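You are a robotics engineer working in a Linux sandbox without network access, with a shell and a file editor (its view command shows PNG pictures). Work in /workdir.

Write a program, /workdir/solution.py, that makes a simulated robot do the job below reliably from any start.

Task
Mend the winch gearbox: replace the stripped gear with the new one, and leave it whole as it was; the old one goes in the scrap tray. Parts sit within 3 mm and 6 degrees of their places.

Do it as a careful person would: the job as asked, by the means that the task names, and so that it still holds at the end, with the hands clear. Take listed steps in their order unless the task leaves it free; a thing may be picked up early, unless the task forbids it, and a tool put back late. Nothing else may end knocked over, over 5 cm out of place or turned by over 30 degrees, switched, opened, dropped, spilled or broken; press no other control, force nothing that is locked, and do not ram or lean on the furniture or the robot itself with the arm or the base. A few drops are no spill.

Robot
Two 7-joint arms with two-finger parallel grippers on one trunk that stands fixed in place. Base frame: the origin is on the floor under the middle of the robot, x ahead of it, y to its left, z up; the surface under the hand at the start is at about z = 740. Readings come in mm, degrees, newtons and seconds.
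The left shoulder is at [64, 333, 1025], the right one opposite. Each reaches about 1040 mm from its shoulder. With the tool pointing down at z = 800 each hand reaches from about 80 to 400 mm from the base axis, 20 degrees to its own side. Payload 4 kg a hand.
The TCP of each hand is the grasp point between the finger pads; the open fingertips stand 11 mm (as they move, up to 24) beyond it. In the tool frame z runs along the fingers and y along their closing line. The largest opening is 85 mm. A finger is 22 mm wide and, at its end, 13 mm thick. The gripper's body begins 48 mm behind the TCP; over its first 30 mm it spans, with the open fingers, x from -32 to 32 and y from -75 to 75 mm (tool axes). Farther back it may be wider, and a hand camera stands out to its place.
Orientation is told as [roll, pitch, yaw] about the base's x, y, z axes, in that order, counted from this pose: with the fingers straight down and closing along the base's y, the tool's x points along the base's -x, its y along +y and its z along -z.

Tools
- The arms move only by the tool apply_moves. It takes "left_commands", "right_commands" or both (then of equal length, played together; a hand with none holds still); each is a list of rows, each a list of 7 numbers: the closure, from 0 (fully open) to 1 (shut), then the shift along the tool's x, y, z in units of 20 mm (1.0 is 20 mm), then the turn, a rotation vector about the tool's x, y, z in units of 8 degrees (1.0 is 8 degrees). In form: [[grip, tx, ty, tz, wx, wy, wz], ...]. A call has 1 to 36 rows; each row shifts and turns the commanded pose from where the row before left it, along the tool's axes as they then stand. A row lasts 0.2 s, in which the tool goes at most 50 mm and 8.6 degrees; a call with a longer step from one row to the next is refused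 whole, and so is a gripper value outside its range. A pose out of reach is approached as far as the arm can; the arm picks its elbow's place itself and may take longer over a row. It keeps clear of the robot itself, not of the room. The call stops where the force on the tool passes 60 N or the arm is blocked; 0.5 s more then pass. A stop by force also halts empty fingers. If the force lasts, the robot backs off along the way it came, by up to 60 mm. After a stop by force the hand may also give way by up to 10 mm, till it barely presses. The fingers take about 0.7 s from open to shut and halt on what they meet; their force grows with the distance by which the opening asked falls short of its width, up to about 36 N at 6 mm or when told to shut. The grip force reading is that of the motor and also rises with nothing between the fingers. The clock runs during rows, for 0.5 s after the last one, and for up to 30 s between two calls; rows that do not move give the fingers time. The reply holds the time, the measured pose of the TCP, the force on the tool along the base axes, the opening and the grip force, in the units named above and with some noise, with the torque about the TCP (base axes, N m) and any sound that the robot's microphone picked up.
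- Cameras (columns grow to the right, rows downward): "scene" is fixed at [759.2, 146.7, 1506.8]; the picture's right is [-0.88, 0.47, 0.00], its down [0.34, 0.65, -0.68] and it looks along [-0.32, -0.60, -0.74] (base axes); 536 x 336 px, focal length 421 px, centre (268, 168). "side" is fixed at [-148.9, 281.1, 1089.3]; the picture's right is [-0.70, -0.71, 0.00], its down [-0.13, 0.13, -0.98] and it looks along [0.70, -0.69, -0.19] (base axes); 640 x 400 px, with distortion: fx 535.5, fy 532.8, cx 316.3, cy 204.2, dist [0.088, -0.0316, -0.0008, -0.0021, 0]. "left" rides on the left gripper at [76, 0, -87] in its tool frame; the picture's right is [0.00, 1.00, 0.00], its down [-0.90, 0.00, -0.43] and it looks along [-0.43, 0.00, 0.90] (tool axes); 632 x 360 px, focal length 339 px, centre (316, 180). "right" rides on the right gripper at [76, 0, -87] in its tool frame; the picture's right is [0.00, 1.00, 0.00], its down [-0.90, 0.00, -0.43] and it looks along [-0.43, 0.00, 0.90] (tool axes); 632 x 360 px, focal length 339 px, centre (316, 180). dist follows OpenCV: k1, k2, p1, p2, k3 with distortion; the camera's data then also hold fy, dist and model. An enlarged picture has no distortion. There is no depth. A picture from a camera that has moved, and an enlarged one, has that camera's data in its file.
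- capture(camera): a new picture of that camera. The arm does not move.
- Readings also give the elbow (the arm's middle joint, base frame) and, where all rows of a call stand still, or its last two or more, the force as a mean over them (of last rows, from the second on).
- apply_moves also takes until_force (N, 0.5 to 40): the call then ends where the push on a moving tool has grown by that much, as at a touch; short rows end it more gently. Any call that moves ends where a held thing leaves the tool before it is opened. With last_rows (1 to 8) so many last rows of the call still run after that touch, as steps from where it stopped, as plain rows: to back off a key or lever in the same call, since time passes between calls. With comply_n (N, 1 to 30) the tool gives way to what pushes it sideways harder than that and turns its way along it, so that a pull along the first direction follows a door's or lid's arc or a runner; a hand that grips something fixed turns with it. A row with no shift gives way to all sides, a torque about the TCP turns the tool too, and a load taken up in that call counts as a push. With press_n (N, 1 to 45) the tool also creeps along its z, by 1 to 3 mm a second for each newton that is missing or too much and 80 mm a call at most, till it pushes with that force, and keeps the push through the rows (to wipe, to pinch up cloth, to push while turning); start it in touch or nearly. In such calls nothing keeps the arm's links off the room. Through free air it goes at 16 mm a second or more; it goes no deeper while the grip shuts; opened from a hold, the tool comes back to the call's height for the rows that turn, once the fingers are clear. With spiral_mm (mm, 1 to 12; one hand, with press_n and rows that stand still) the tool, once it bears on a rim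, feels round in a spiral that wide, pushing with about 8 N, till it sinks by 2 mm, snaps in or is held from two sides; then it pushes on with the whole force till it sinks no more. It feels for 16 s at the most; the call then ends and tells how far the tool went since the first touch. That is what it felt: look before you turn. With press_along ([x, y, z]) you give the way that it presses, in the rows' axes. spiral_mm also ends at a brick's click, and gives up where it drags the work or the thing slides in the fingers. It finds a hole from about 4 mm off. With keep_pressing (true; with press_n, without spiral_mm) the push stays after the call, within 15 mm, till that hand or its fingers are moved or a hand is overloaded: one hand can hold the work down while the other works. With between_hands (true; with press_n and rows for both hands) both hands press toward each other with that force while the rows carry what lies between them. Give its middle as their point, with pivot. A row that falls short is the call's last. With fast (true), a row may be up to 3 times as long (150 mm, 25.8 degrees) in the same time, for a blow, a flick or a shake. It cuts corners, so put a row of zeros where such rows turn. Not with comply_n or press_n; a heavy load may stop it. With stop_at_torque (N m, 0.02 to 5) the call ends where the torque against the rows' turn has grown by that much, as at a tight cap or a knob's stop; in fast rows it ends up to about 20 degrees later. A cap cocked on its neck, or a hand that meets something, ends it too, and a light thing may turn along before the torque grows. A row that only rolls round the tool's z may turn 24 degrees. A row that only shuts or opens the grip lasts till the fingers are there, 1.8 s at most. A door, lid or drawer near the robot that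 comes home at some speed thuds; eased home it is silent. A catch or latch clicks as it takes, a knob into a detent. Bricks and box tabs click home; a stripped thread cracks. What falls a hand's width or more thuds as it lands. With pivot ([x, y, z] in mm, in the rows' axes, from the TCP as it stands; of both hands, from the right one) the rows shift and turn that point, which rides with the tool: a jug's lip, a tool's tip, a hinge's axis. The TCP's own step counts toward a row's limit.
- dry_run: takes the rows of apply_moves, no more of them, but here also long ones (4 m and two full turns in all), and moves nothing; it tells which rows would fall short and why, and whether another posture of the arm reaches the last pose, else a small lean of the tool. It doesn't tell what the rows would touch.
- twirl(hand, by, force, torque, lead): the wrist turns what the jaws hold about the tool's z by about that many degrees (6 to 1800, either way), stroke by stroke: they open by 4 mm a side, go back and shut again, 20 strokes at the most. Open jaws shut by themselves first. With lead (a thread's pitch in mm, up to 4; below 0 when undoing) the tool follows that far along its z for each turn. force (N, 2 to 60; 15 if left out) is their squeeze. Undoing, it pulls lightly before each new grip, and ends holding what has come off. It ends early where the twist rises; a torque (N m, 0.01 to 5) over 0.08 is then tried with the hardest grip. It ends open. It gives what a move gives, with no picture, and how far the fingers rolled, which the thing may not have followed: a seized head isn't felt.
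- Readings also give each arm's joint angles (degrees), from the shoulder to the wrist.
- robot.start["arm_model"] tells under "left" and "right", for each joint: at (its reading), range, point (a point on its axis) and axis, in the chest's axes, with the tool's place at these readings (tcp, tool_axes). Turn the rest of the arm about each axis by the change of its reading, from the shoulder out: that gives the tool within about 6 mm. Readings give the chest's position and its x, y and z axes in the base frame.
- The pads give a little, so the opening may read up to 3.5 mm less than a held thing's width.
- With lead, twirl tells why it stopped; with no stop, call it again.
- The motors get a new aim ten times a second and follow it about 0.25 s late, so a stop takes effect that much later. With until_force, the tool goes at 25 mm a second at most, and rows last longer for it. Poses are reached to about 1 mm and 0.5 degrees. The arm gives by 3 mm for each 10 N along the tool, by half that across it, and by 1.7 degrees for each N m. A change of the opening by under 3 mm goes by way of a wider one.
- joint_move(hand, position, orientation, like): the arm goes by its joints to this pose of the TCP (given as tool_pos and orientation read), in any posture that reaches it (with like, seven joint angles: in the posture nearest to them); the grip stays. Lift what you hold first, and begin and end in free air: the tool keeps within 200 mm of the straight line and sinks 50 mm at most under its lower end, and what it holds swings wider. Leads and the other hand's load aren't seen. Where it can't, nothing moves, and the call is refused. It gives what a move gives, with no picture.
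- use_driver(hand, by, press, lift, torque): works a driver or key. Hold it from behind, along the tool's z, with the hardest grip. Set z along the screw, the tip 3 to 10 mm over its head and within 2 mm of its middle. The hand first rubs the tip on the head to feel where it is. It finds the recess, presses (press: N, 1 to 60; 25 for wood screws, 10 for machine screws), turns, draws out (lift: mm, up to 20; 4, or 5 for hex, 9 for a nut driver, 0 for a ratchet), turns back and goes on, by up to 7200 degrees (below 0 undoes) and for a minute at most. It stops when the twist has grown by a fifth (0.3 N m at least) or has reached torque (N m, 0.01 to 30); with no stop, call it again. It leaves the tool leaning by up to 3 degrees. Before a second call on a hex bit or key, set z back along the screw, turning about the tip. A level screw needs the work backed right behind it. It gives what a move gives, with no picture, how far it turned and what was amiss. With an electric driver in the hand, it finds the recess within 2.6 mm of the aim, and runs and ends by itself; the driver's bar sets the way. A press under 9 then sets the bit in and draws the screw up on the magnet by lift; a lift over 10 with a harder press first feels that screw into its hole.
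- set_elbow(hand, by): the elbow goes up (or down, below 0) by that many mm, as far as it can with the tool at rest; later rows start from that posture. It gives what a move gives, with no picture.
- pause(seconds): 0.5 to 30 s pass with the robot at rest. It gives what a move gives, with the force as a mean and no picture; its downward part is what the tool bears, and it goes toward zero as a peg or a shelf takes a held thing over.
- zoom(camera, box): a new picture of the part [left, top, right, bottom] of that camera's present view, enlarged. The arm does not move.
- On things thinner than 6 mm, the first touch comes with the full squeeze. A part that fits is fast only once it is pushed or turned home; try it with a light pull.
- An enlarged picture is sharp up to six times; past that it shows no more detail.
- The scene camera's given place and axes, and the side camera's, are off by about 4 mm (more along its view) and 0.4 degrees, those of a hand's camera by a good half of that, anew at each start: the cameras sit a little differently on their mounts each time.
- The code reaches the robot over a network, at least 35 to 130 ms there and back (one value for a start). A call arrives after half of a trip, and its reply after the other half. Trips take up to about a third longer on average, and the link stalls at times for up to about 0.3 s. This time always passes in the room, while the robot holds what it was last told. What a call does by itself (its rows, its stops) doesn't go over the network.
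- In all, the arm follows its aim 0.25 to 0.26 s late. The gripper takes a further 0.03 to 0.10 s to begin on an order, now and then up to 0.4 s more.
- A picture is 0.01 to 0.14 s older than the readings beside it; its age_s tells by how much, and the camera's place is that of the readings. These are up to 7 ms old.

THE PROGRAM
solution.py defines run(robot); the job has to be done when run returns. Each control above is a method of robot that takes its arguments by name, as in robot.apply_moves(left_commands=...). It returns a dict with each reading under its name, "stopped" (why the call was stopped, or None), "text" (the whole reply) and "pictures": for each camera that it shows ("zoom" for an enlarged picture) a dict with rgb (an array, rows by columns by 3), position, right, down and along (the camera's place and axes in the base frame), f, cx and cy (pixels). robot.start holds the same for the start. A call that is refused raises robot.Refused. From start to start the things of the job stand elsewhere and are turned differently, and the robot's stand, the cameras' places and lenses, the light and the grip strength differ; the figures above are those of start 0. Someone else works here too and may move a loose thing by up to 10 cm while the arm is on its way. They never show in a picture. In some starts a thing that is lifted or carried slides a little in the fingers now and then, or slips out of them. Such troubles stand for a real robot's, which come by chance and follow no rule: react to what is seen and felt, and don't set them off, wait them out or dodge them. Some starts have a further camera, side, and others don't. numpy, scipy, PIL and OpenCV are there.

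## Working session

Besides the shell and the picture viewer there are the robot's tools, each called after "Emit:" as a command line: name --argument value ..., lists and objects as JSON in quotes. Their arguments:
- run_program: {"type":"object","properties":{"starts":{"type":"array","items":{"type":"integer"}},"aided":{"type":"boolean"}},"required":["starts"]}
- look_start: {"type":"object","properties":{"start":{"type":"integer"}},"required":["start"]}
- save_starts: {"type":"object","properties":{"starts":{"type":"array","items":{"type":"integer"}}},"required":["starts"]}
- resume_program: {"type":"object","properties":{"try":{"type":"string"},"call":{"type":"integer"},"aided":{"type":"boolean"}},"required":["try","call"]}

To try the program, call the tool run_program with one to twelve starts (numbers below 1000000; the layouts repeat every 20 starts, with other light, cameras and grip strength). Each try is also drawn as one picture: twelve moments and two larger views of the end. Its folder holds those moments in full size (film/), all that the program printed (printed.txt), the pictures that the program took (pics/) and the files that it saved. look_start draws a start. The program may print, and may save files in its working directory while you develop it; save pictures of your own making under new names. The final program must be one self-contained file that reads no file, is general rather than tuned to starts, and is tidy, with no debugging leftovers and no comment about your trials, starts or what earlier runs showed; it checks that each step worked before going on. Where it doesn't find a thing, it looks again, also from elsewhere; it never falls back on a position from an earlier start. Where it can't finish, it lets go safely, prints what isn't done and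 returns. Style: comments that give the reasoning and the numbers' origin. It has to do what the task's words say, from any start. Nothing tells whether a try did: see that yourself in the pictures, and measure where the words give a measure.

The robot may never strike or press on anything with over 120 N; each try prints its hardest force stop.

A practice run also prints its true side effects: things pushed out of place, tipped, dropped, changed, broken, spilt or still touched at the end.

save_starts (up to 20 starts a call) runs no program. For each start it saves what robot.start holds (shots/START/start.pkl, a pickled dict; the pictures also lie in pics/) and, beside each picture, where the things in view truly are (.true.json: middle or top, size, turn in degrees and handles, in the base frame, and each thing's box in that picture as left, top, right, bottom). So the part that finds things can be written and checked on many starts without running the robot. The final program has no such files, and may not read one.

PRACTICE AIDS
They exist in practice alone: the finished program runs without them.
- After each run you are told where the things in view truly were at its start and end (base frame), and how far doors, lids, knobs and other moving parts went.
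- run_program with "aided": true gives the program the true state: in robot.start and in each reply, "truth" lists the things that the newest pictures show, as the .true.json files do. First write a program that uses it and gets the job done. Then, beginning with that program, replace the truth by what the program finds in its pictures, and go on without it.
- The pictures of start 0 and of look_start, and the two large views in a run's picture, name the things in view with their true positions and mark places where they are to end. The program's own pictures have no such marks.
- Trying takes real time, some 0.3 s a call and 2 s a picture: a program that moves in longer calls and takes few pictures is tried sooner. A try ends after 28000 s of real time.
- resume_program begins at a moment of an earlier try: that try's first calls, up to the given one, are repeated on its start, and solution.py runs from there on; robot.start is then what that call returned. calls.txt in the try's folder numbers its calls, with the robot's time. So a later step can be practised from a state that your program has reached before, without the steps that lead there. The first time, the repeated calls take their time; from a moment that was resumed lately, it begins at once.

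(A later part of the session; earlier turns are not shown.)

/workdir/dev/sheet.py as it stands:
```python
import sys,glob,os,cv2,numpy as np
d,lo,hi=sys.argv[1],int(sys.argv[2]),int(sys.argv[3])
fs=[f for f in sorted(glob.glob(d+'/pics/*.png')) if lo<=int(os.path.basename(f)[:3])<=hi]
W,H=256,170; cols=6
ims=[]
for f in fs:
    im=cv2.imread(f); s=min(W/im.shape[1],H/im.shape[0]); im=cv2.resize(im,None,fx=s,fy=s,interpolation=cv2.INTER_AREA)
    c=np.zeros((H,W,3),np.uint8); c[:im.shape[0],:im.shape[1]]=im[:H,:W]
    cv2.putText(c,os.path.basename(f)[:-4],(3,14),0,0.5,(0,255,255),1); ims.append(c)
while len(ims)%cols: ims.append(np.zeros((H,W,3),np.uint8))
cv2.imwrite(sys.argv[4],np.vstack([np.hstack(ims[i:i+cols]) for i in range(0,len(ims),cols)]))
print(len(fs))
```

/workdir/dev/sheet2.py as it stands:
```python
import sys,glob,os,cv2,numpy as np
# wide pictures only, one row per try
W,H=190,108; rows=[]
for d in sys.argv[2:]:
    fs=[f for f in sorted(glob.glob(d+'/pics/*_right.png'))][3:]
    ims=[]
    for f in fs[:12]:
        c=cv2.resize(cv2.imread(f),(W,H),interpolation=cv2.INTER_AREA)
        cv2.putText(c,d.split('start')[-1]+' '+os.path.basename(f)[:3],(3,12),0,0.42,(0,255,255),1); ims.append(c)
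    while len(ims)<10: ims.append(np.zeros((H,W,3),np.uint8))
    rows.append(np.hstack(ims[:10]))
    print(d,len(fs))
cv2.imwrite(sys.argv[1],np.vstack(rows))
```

View /tmp/s3147.png

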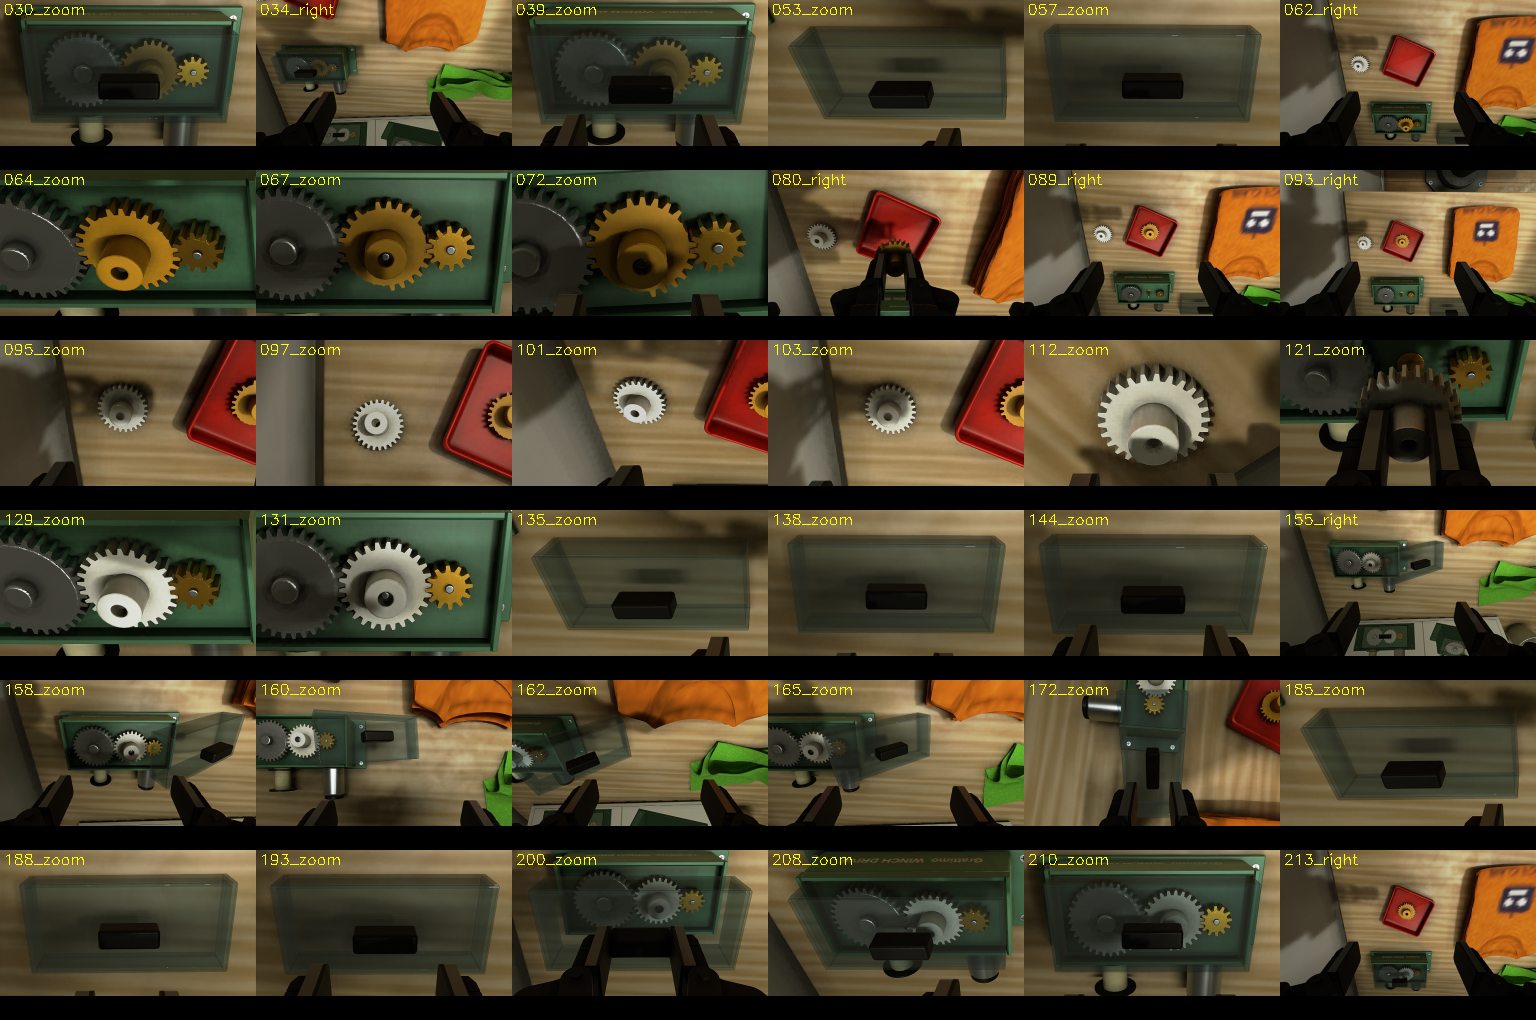

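View /tmp/w.png

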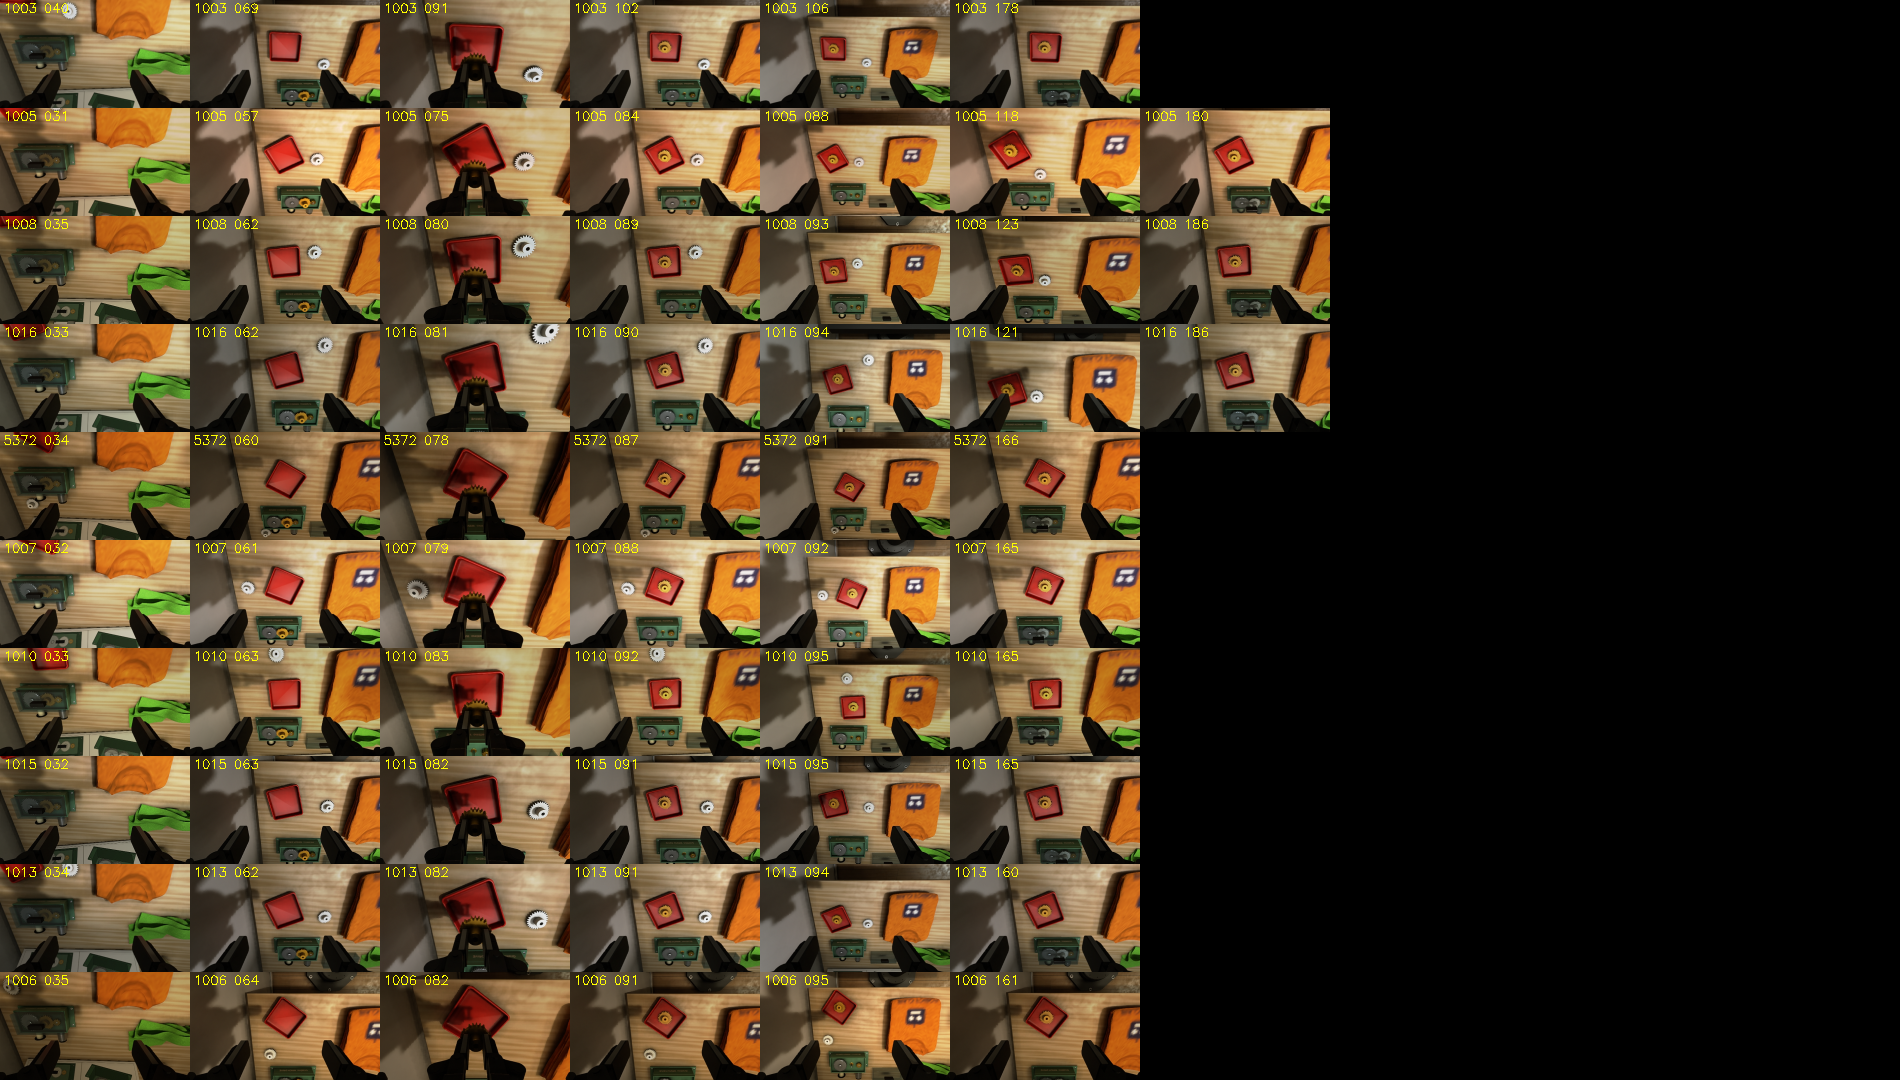

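Emit:
run_program --starts '[71340,82461,93582,14603,25724,36845,47966,58087,69108,70229,81350,92471]'

```text
start 71340: the program ran to its end; ended at 222 s after 128 calls; force stops 0; side effects: none; picture: runs/034_start71340/film.png
truly, at the start (base frame, mm): new gear middle [376.0, -360.0, 751.0], turned 163.0 degrees; gearbox cover middle [538.0, -442.0, 800.0], turned -90.0 degrees; stripped gear middle [538.0, -428.0, 790.0], turned -90.0 degrees; scrap tray top [353.0, -489.0, 744.0], turned 45.0 degrees; folded orange t-shirt middle [405.0, -202.0, 771.0], turned -89.0 degrees; microfiber cloth middle [594.0, -54.0, 759.0]; folded orange t-shirt middle [408.0, -198.0, 750.0], turned -91.0 degrees; scrap tray middle [353.0, -489.0, 751.0], turned 45.0 degrees; scrap cup middle [758.0, -38.0, 770.0], turned -100.0 degrees
truly, at the end (base frame, mm): new gear middle [538.0, -428.0, 790.0], turned 157.0 degrees; gearbox cover middle [538.0, -443.0, 800.0], turned -90.0 degrees; stripped gear middle [351.0, -489.0, 755.0], turned -86.0 degrees; scrap tray top [353.0, -489.0, 744.0], turned 45.0 degrees; scrap tray middle [353.0, -489.0, 751.0], turned 45.0 degrees; folded orange t-shirt middle [405.0, -202.0, 771.0], turned -89.0 degrees; folded orange t-shirt middle [408.0, -198.0, 750.0], turned -91.0 degrees; microfiber cloth middle [594.0, -54.0, 759.0]
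The gearbox is mended.

start 82461: the program ran to its end; ended at 228 s after 127 calls; force stops 0; side effects: none; picture: runs/034_start82461/film.png
truly, at the start (base frame, mm): new gear middle [532.0, -450.0, 751.0], turned -6.0 degrees; gearbox cover middle [638.0, -442.0, 800.0], turned -90.0 degrees; stripped gear middle [638.0, -428.0, 790.0], turned -90.0 degrees; scrap tray top [422.0, -430.0, 744.0], turned -95.0 degrees; scrap tray middle [422.0, -430.0, 751.0], turned -95.0 degrees; folded orange t-shirt middle [505.0, -202.0, 771.0], turned -89.0 degrees; folded orange t-shirt middle [508.0, -198.0, 750.0], turned -91.0 degrees
truly, at the end (base frame, mm): new gear middle [638.0, -428.0, 790.0], turned -7.0 degrees; gearbox cover middle [638.0, -443.0, 800.0], turned -90.0 degrees; stripped gear middle [419.0, -430.0, 755.0], turned -83.0 degrees; scrap tray top [422.0, -430.0, 744.0], turned -95.0 degrees; scrap tray middle [422.0, -430.0, 751.0], turned -95.0 degrees; folded orange t-shirt middle [505.0, -202.0, 771.0], turned -89.0 degrees; folded orange t-shirt middle [508.0, -198.0, 750.0], turned -91.0 degrees
The gearbox is mended.

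start 93582: the program ran to its end; ended at 224 s after 132 calls; force stops 0; side effects: none; picture: runs/034_start93582/film.png
truly, at the start (base frame, mm): new gear middle [528.0, -438.0, 751.0], turned 50.0 degrees; gearbox cover middle [638.0, -492.0, 800.0], turned -90.0 degrees; stripped gear middle [638.0, -478.0, 790.0], turned -90.0 degrees; scrap tray top [470.0, -534.0, 744.0], turned 2.0 degrees; scrap tray middle [470.0, -534.0, 751.0], turned 2.0 degrees; folded orange t-shirt middle [505.0, -252.0, 771.0], turned -89.0 degrees; folded orange t-shirt middle [508.0, -248.0, 750.0], turned -91.0 degrees; microfiber cloth middle [694.0, -104.0, 759.0]
truly, at the end (base frame, mm): new gear middle [638.0, -479.0, 790.0], turned 48.0 degrees; gearbox cover middle [638.0, -492.0, 800.0], turned -90.0 degrees; stripped gear middle [468.0, -535.0, 755.0], turned -86.0 degrees; scrap tray top [470.0, -534.0, 744.0], turned 2.0 degrees; scrap tray middle [470.0, -534.0, 751.0], turned 2.0 degrees; folded orange t-shirt middle [505.0, -252.0, 771.0], turned -89.0 degrees; folded orange t-shirt middle [508.0, -248.0, 750.0], turned -91.0 degrees
The gearbox is mended.

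start 14603: the program ran to its end; ended at 234 s after 131 calls; force stops 0; side effects: none; picture: runs/034_start14603/film.png
truly, at the start (base frame, mm): new gear middle [533.0, -263.0, 751.0], turned 163.0 degrees; gearbox cover middle [638.0, -342.0, 800.0], turned -90.0 degrees; stripped gear middle [638.0, -328.0, 790.0], turned -90.0 degrees; scrap tray top [468.0, -396.0, 744.0], turned -92.0 degrees; folded orange t-shirt middle [505.0, -102.0, 771.0], turned -89.0 degrees; folded orange t-shirt middle [508.0, -98.0, 750.0], turned -91.0 degrees; scrap tray middle [468.0, -396.0, 751.0], turned -92.0 degrees; microfiber cloth middle [694.0, 46.0, 759.0]
truly, at the end (base frame, mm): new gear middle [638.0, -328.0, 790.0], turned 158.0 degrees; gearbox cover middle [638.0, -343.0, 800.0], turned -90.0 degrees; stripped gear middle [467.0, -396.0, 755.0], turned -85.0 degrees; scrap tray top [468.0, -396.0, 744.0], turned -92.0 degrees; scrap tray middle [468.0, -396.0, 751.0], turned -92.0 degrees; folded orange t-shirt middle [505.0, -102.0, 771.0], turned -89.0 degrees; folded orange t-shirt middle [508.0, -98.0, 750.0], turned -91.0 degrees; microfiber cloth middle [694.0, 46.0, 759.0]
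The gearbox is mended.

start 25724: the program ran to its end; ended at 256 s after 148 calls; force stops 0; side effects: none; picture: runs/034_start25724/film.png
truly, at the start (base frame, mm): new gear middle [434.0, -418.0, 751.0], turned -95.0 degrees; gearbox cover middle [538.0, -492.0, 800.0], turned -90.0 degrees; stripped gear middle [538.0, -478.0, 790.0], turned -90.0 degrees; scrap tray top [399.0, -545.0, 744.0], turned -95.0 degrees; folded orange t-shirt middle [405.0, -252.0, 771.0], turned -89.0 degrees; folded orange t-shirt middle [408.0, -248.0, 750.0], turned -91.0 degrees; scrap tray middle [399.0, -545.0, 751.0], turned -95.0 degrees; microfiber cloth middle [594.0, -104.0, 759.0]
truly, at the end (base frame, mm): new gear middle [539.0, -478.0, 790.0], turned -104.0 degrees; gearbox cover middle [538.0, -492.0, 800.0], turned -90.0 degrees; stripped gear middle [397.0, -544.0, 755.0], turned -85.0 degrees; scrap tray top [399.0, -545.0, 744.0], turned -95.0 degrees; scrap tray middle [399.0, -545.0, 751.0], turned -95.0 degrees; folded orange t-shirt middle [405.0, -252.0, 771.0], turned -89.0 degrees; folded orange t-shirt middle [408.0, -248.0, 750.0], turned -91.0 degrees
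The gearbox is mended.

start 36845: the program ran to its end; ended at 246 s after 136 calls; force stops 0; side effects: none; picture: runs/034_start36845/film.png
truly, at the start (base frame, mm): new gear middle [542.0, -444.0, 751.0], turned -84.0 degrees; gearbox cover middle [688.0, -492.0, 800.0], turned -90.0 degrees; stripped gear middle [688.0, -478.0, 790.0], turned -90.0 degrees; scrap tray top [527.0, -547.0, 744.0], turned 118.0 degrees; microfiber cloth middle [744.0, -104.0, 759.0]; folded orange t-shirt middle [555.0, -252.0, 771.0], turned -89.0 degrees; folded orange t-shirt middle [558.0, -248.0, 750.0], turned -91.0 degrees; scrap tray middle [527.0, -547.0, 751.0], turned 118.0 degrees
truly, at the end (base frame, mm): new gear middle [689.0, -478.0, 790.0], turned -90.0 degrees; gearbox cover middle [688.0, -492.0, 800.0], turned -90.0 degrees; stripped gear middle [525.0, -548.0, 755.0], turned -85.0 degrees; scrap tray top [527.0, -547.0, 744.0], turned 118.0 degrees; scrap tray middle [527.0, -547.0, 751.0], turned 118.0 degrees; folded orange t-shirt middle [555.0, -252.0, 771.0], turned -89.0 degrees; folded orange t-shirt middle [558.0, -248.0, 750.0], turned -91.0 degrees
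The gearbox is mended.

start 47966: the program ran to its end; ended at 349 s after 202 calls; force stops 0; side effects: none; picture: runs/034_start47966/film.png
truly, at the start (base frame, mm): new gear middle [450.0, -473.0, 751.0], turned -123.0 degrees; gearbox cover middle [538.0, -392.0, 800.0], turned -90.0 degrees; stripped gear middle [538.0, -378.0, 790.0], turned -90.0 degrees; scrap tray top [321.0, -421.0, 744.0], turned 144.0 degrees; scrap tray middle [321.0, -421.0, 751.0], turned 144.0 degrees; microfiber cloth middle [594.0, -4.0, 759.0]; folded orange t-shirt middle [405.0, -152.0, 771.0], turned -89.0 degrees; folded orange t-shirt middle [408.0, -148.0, 750.0], turned -91.0 degrees; scrap cup middle [758.0, 12.0, 770.0], turned -100.0 degrees
truly, at the end (base frame, mm): new gear middle [538.0, -378.0, 790.0], turned -159.0 degrees; gearbox cover middle [538.0, -392.0, 800.0], turned -90.0 degrees; stripped gear middle [320.0, -421.0, 755.0], turned -86.0 degrees; scrap tray top [321.0, -421.0, 744.0], turned 144.0 degrees; scrap tray middle [321.0, -421.0, 751.0], turned 144.0 degrees; folded orange t-shirt middle [405.0, -152.0, 771.0], turned -89.0 degrees; folded orange t-shirt middle [408.0, -148.0, 750.0], turned -91.0 degrees; microfiber cloth middle [594.0, -4.0, 759.0]
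The gearbox is mended.

start 58087: the program ran to its end; ended at 252 s after 135 calls; force stops 0; side effects: none; picture: runs/034_start58087/film.png
truly, at the start (base frame, mm): new gear middle [392.0, -486.0, 751.0], turned 153.0 degrees; gearbox cover middle [538.0, -392.0, 800.0], turned -90.0 degrees; stripped gear middle [538.0, -378.0, 790.0], turned -90.0 degrees; scrap tray top [386.0, -373.0, 744.0], turned 157.0 degrees; scrap tray middle [386.0, -373.0, 751.0], turned 157.0 degrees; microfiber cloth middle [594.0, -4.0, 759.0]; folded orange t-shirt middle [405.0, -152.0, 771.0], turned -89.0 degrees; folded orange t-shirt middle [408.0, -148.0, 750.0], turned -91.0 degrees; scrap cup middle [758.0, 12.0, 770.0], turned -100.0 degrees; gearbox leaflet middle [809.0, -263.0, 873.0], turned -88.0 degrees
truly, at the end (base frame, mm): new gear middle [538.0, -379.0, 790.0], turned -76.0 degrees; gearbox cover middle [538.0, -392.0, 800.0], turned -90.0 degrees; stripped gear middle [385.0, -373.0, 755.0], turned -86.0 degrees; scrap tray top [386.0, -373.0, 744.0], turned 157.0 degrees; scrap tray middle [386.0, -373.0, 751.0], turned 157.0 degrees; folded orange t-shirt middle [405.0, -152.0, 771.0], turned -89.0 degrees; folded orange t-shirt middle [408.0, -148.0, 750.0], turned -91.0 degrees; microfiber cloth middle [594.0, -4.0, 759.0]; scrap cup middle [758.0, 12.0, 770.0], turned -100.0 degrees
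The gearbox is mended.

start 69108: the program ran to its end; ended at 225 s after 128 calls; force stops 0; side effects: none; picture: runs/034_start69108/film.png
truly, at the start (base frame, mm): new gear middle [411.0, -405.0, 751.0], turned -16.0 degrees; gearbox cover middle [588.0, -442.0, 800.0], turned -90.0 degrees; stripped gear middle [588.0, -428.0, 790.0], turned -90.0 degrees; scrap tray top [442.0, -495.0, 744.0], turned -84.0 degrees; folded orange t-shirt middle [455.0, -202.0, 771.0], turned -89.0 degrees; microfiber cloth middle [644.0, -54.0, 759.0]; folded orange t-shirt middle [458.0, -198.0, 750.0], turned -91.0 degrees; scrap tray middle [442.0, -495.0, 751.0], turned -84.0 degrees; scrap cup middle [808.0, -38.0, 770.0], turned -100.0 degrees; gearbox leaflet middle [839.0, -307.0, 873.0], turned -91.0 degrees
truly, at the end (base frame, mm): new gear middle [589.0, -428.0, 790.0], turned -23.0 degrees; gearbox cover middle [588.0, -442.0, 800.0], turned -90.0 degrees; stripped gear middle [441.0, -496.0, 755.0], turned -86.0 degrees; scrap tray top [442.0, -495.0, 744.0], turned -84.0 degrees; scrap tray middle [442.0, -495.0, 751.0], turned -84.0 degrees; folded orange t-shirt middle [455.0, -202.0, 771.0], turned -89.0 degrees; folded orange t-shirt middle [458.0, -198.0, 750.0], turned -91.0 degrees; microfiber cloth middle [644.0, -54.0, 759.0]; scrap cup middle [808.0, -38.0, 770.0], turned -100.0 degrees
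The gearbox is mended.

start 70229: the program ran to its end; ended at 292 s after 156 calls; force stops 0; side effects: none; picture: runs/034_start70229/film.png
truly, at the start (base frame, mm): new gear middle [462.0, -326.0, 751.0], turned 176.0 degrees; gearbox cover middle [538.0, -342.0, 800.0], turned -90.0 degrees; stripped gear middle [538.0, -328.0, 790.0], turned -90.0 degrees; scrap tray top [331.0, -319.0, 744.0], turned -121.0 degrees; folded orange t-shirt middle [405.0, -102.0, 771.0], turned -89.0 degrees; folded orange t-shirt middle [408.0, -98.0, 750.0], turned -91.0 degrees; scrap tray middle [331.0, -319.0, 751.0], turned -121.0 degrees; microfiber cloth middle [594.0, 46.0, 759.0]
truly, at the end (base frame, mm): new gear middle [538.0, -328.0, 790.0], turned 174.0 degrees; gearbox cover middle [538.0, -342.0, 800.0], turned -90.0 degrees; stripped gear middle [331.0, -319.0, 755.0], turned -86.0 degrees; scrap tray top [331.0, -319.0, 744.0], turned -121.0 degrees; scrap tray middle [331.0, -319.0, 751.0], turned -121.0 degrees; folded orange t-shirt middle [405.0, -102.0, 771.0], turned -89.0 degrees; folded orange t-shirt middle [408.0, -98.0, 750.0], turned -91.0 degrees
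The gearbox is mended.

start 81350: the program ran to its end; ended at 218 s after 133 calls; force stops 0; side effects: none; picture: runs/034_start81350/film.png
truly, at the start (base frame, mm): new gear middle [347.0, -343.0, 751.0], turned -23.0 degrees; gearbox cover middle [588.0, -342.0, 800.0], turned -90.0 degrees; stripped gear middle [588.0, -328.0, 790.0], turned -90.0 degrees; scrap tray top [463.0, -319.0, 744.0], turned -177.0 degrees; folded orange t-shirt middle [455.0, -102.0, 771.0], turned -89.0 degrees; folded orange t-shirt middle [458.0, -98.0, 750.0], turned -91.0 degrees; microfiber cloth middle [644.0, 46.0, 759.0]; scrap tray middle [463.0, -319.0, 751.0], turned -177.0 degrees
truly, at the end (base frame, mm): new gear middle [588.0, -328.0, 790.0], turned -22.0 degrees; gearbox cover middle [588.0, -342.0, 800.0], turned -90.0 degrees; stripped gear middle [462.0, -319.0, 755.0], turned -86.0 degrees; scrap tray top [463.0, -319.0, 744.0], turned -177.0 degrees; scrap tray middle [463.0, -319.0, 751.0], turned -177.0 degrees; folded orange t-shirt middle [455.0, -102.0, 771.0], turned -89.0 degrees; folded orange t-shirt middle [458.0, -98.0, 750.0], turned -91.0 degrees; microfiber cloth middle [644.0, 46.0, 759.0]; gearbox leaflet middle [841.0, -211.0, 873.0], turned -86.0 degrees
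The gearbox is mended.

start 92471: the program ran to its end; ended at 250 s after 147 calls; force stops 0; side effects: none; picture: runs/034_start92471/film.png
truly, at the start (base frame, mm): new gear middle [516.0, -556.0, 751.0], turned -22.0 degrees; gearbox cover middle [588.0, -492.0, 800.0], turned -90.0 degrees; stripped gear middle [588.0, -478.0, 790.0], turned -90.0 degrees; scrap tray top [403.0, -466.0, 744.0], turned -34.0 degrees; scrap tray middle [403.0, -466.0, 751.0], turned -34.0 degrees; folded orange t-shirt middle [455.0, -252.0, 771.0], turned -89.0 degrees; folded orange t-shirt middle [458.0, -248.0, 750.0], turned -91.0 degrees; microfiber cloth middle [644.0, -104.0, 759.0]
truly, at the end (base frame, mm): new gear middle [588.0, -479.0, 790.0], turned -21.0 degrees; gearbox cover middle [588.0, -492.0, 800.0], turned -90.0 degrees; stripped gear middle [403.0, -467.0, 755.0], turned -86.0 degrees; scrap tray top [403.0, -466.0, 744.0], turned -34.0 degrees; scrap tray middle [403.0, -466.0, 751.0], turned -34.0 degrees; folded orange t-shirt middle [455.0, -252.0, 771.0], turned -89.0 degrees; folded orange t-shirt middle [458.0, -248.0, 750.0], turned -91.0 degrees
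The gearbox is mended.
```

```bash
cd /workdir && for d in runs/034_*; do echo $d dry $(grep -c dry_run $d/calls.txt) cap $(grep -c capture $d/calls.txt) zoom $(grep -c zoom $d/calls.txt) elbow $(grep -c set_elbow $d/calls.txt); done
python dev/sheet.py runs/034_start47966 28 999 /tmp/s47966.png
python dev/sheet2.py /tmp/w.png runs/034_start25724 runs/034_start70229 runs/034_start92471 runs/034_start36845
cmp solution.py dev/clean_032.py && echo same; grep -n -i -E "truth|pickle|open\(|debug|trial|start [0-9]" solution.py; python -m pyflakes solution.py 2>&1 | head
```

```text
runs/034_start14603 dry 6 cap 8 zoom 28 elbow 7
runs/034_start25724 dry 7 cap 9 zoom 35 elbow 3
runs/034_start36845 dry 6 cap 10 zoom 34 elbow 2
runs/034_start47966 dry 9 cap 11 zoom 45 elbow 11
runs/034_start58087 dry 6 cap 8 zoom 28 elbow 7
runs/034_start69108 dry 6 cap 8 zoom 28 elbow 4
runs/034_start70229 dry 7 cap 8 zoom 32 elbow 11
runs/034_start71340 dry 6 cap 8 zoom 28 elbow 5
runs/034_start81350 dry 6 cap 8 zoom 28 elbow 10
runs/034_start82461 dry 6 cap 8 zoom 28 elbow 3
runs/034_start92471 dry 8 cap 9 zoom 33 elbow 1
runs/034_start93582 dry 6 cap 9 zoom 30 elbow 2
48
runs/034_start25724 7
runs/034_start70229 6
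runs/034_start92471 7
runs/034_start36845 8
same
673:    def open(self, width):
942:            self.hand.open(OPEN)
1090:        self.hand.open(width + 12)
1126:        self.hand.open(self.hand.gap + 12)
python3.13: No module named pyflakes
```

View /tmp/s47966.png

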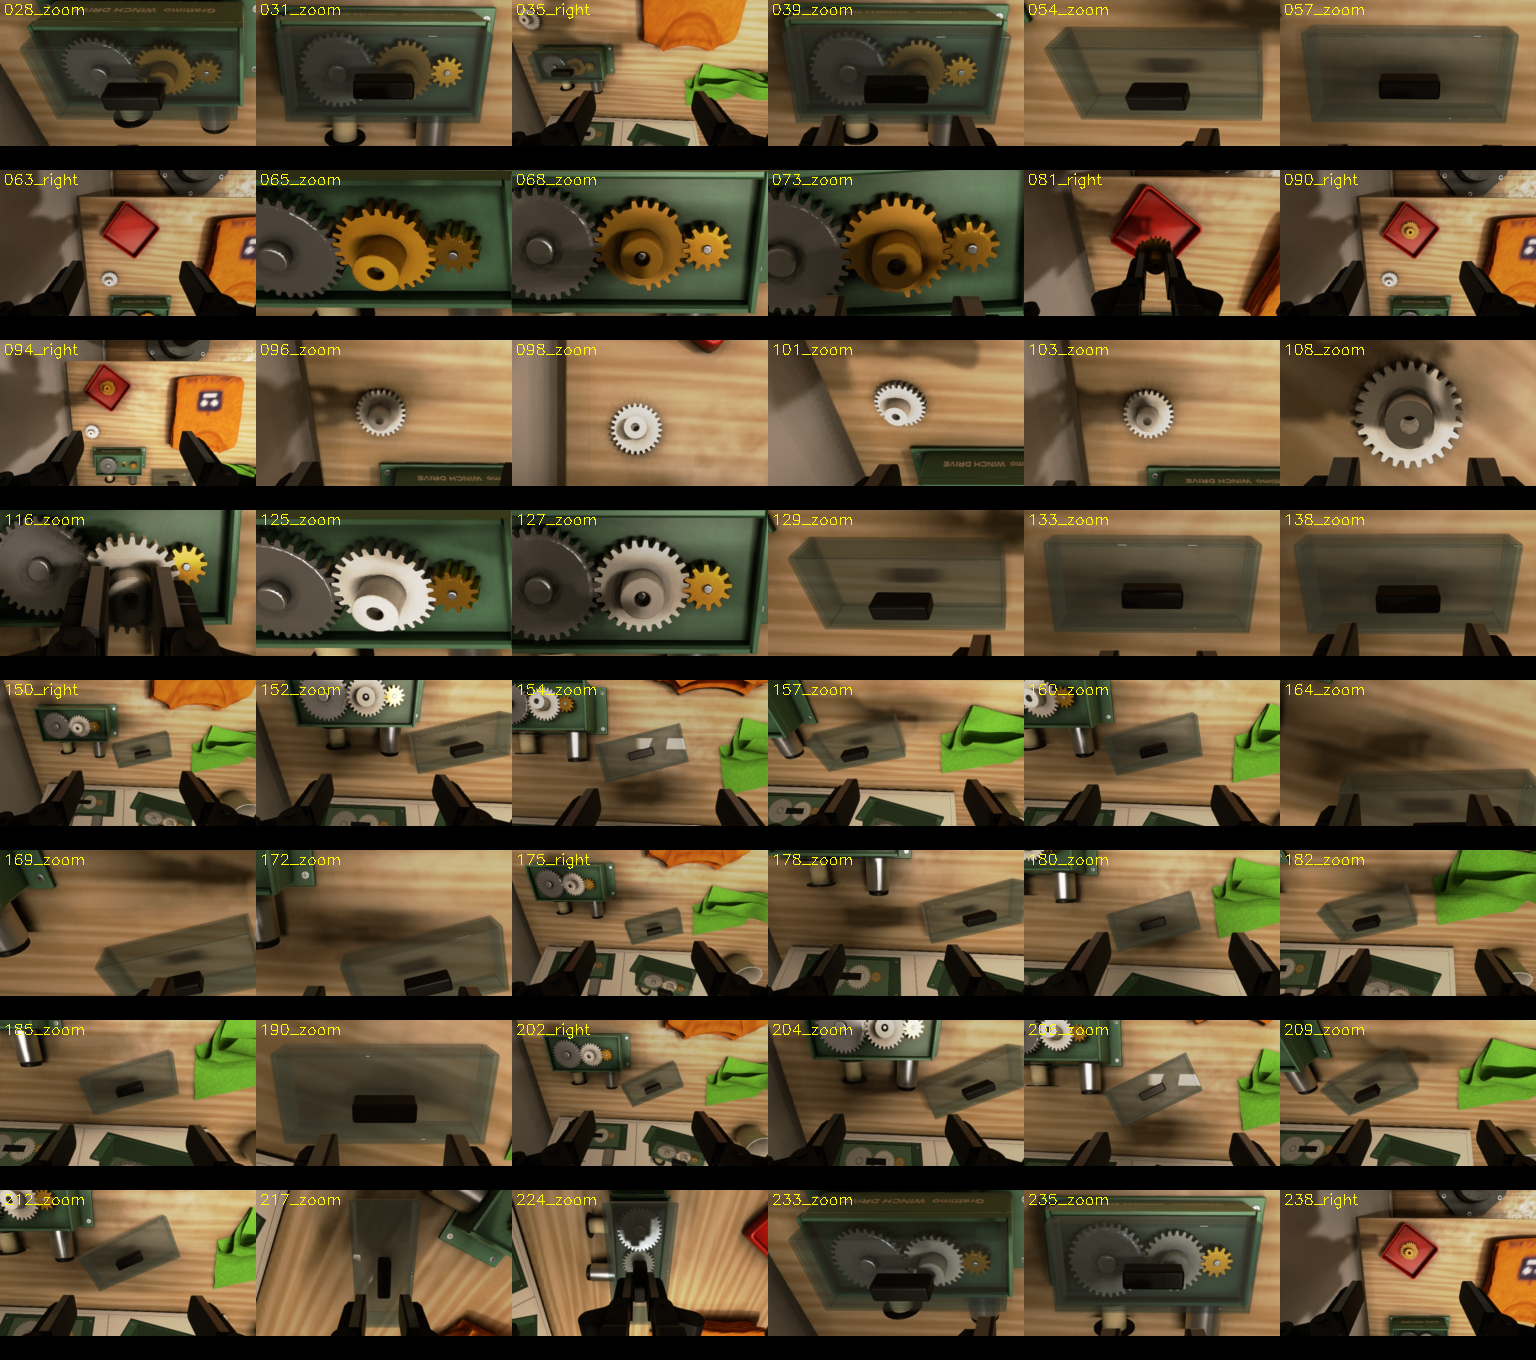

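View /tmp/w.png

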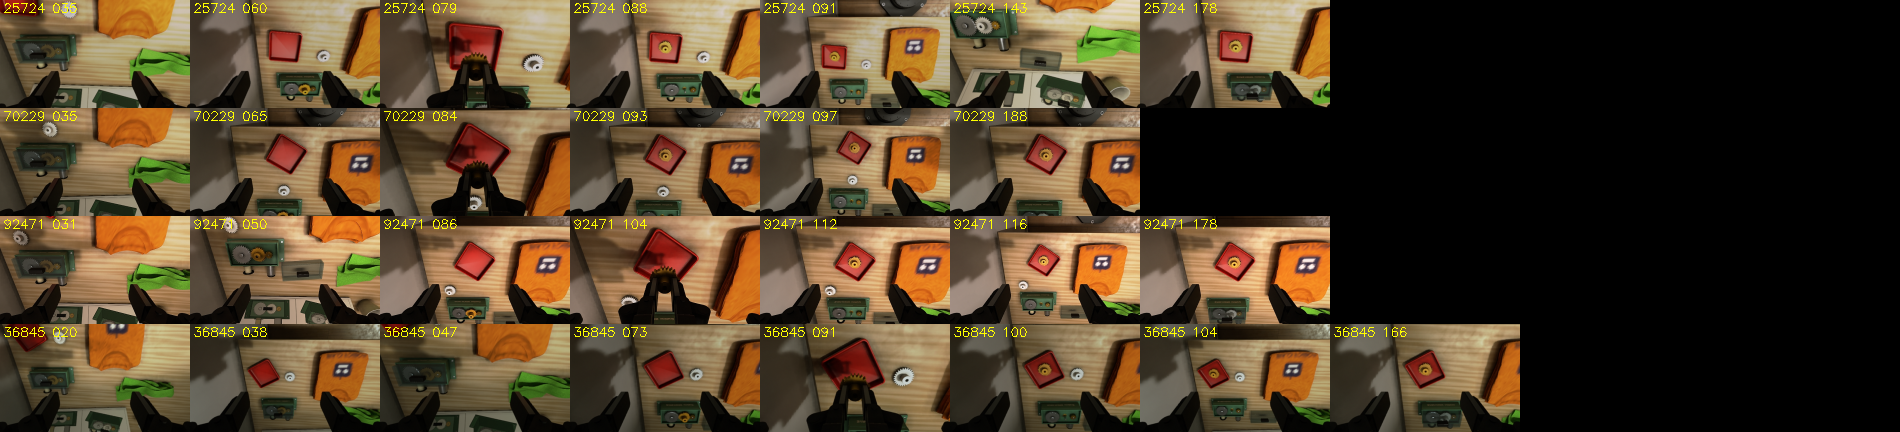

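```bash
cd /workdir && python dev/sheet.py runs/034_start36845 1 40 /tmp/a.png; python dev/sheet.py runs/034_start70229 95 190 /tmp/b.png;  python dev/sheet.py runs/034_start93582 1 16 /tmp/c.png; python -c "
import cv2,numpy as np
cv2.imwrite('/tmp/abc.png',np.vstack([cv2.imread('/tmp/%s.png'%k) for k in 'abc']))"; sed -n 95,156p runs/034_start70229/calls.txt | awk '{printf "%s:%s:%s  ", $1,$2,substr($4,1,5)} END{print ""}' | fold -w 200; cat runs/034_start36845/pics/008_zoom.json 2>/dev/null | head -c 900; ls runs/034_start36845/pics | head -40 | tr '\n' ' '
```

```text
17
20
6
95:176.1:apply  96:176.3:zoom  97:178.2:apply  98:179.4:apply  99:182.9:apply  100:184.0:apply  101:185.9:apply  102:187.2:set_e  103:190.1:apply  104:190.3:zoom  105:192.9:apply  106:193.1:zoom  107:
198.7:apply  108:198.9:zoom  109:200.0:set_e  110:202.9:apply  111:203.0:zoom  112:204.5:dry_r  113:205.5:apply  114:207.0:set_e  115:209.7:apply  116:209.8:zoom  117:211.5:apply  118:213.7:apply  119
:215.0:apply  120:216.8:apply  121:220.9:apply  122:221.1:zoom  123:223.2:apply  124:224.4:apply  125:226.4:apply  126:239.4:apply  127:245.0:apply  128:246.5:apply  129:248.3:apply  130:251.0:apply  
131:251.1:zoom  132:253.8:apply  133:254.0:zoom  134:255.9:dry_r  135:256.7:apply  136:258.9:apply  137:259.2:zoom  138:260.9:apply  139:263.2:apply  140:264.7:apply  141:266.6:apply  142:268.1:set_e 
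 143:270.1:apply  144:270.3:zoom  145:272.3:apply  146:273.5:apply  147:276.4:apply  148:277.9:apply  149:279.7:apply  150:282.4:apply  151:282.5:zoom  152:285.2:apply  153:285.4:zoom  154:287.8:apply
  155:291.4:apply  156:291.6:captu  
000_left.json 000_left.png 000_right.json 000_right.png 000_scene.json 000_scene.png 000_side.json 000_side.png 008_right.json 008_right.png 009_zoom.json 009_zoom.png 010_zoom.json 010_zoom.png 011_zoom.json 011_zoom.png 014_right.json 014_right.png 015_zoom.json 015_zoom.png 016_zoom.json 016_zoom.png 017_zoom.json 017_zoom.png 020_right.json 020_right.png 021_zoom.json 021_zoom.png 024_zoom.json 024_zoom.png 026_zoom.json 026_zoom.png 029_zoom.json 029_zoom.png 031_zoom.json 031_zoom.png 034_zoom.json 034_zoom.png 038_right.json 038_right.png 
```

View /tmp/abc.png

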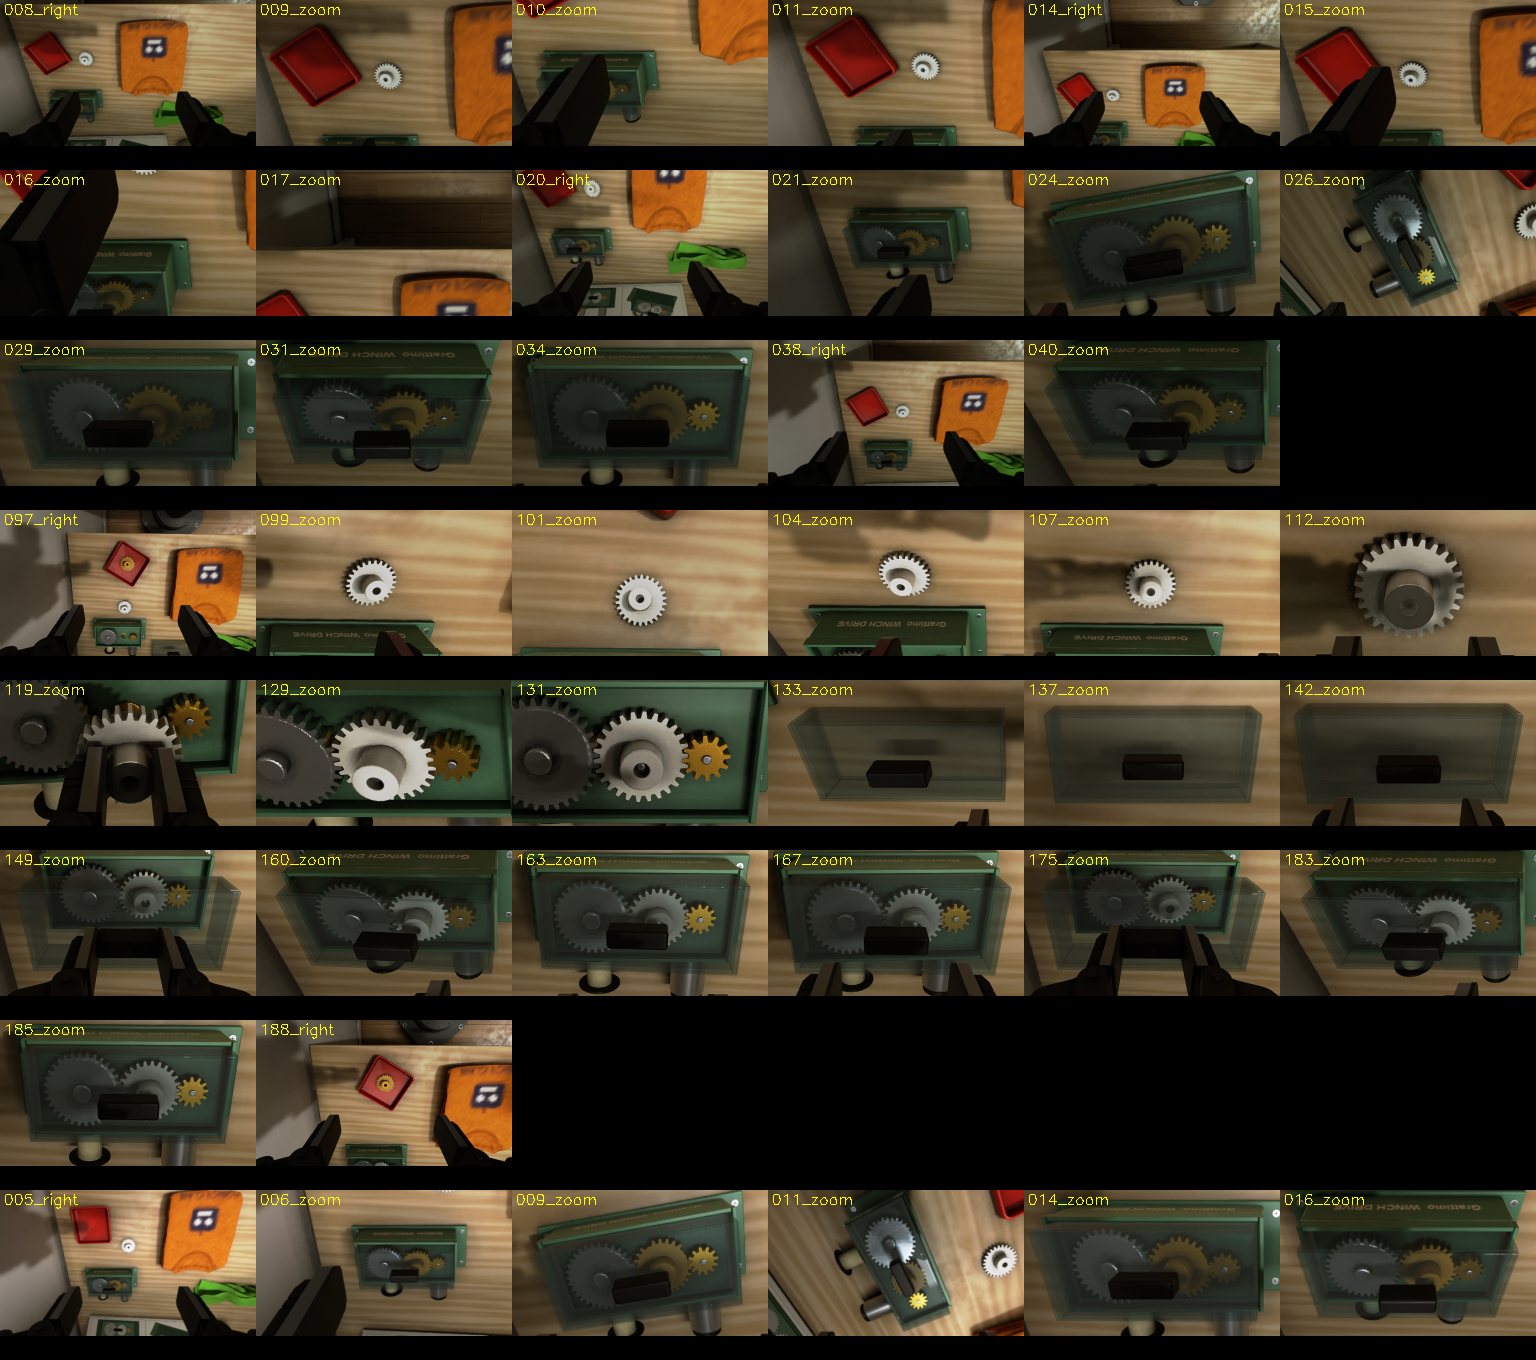

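```bash
cd /workdir && python dev/sheet.py runs/034_start93582 25 200 /tmp/a.png; python dev/sheet.py runs/034_start92471 28 90 /tmp/b.png; python dev/sheet.py runs/033_start5372 88 125 /tmp/c.png; python -c "
import cv2,numpy as np
cv2.imwrite('/tmp/abc.png',np.vstack([cv2.imread('/tmp/%s.png'%k) for k in 'abc']))"
```

```text
31
13
11
```

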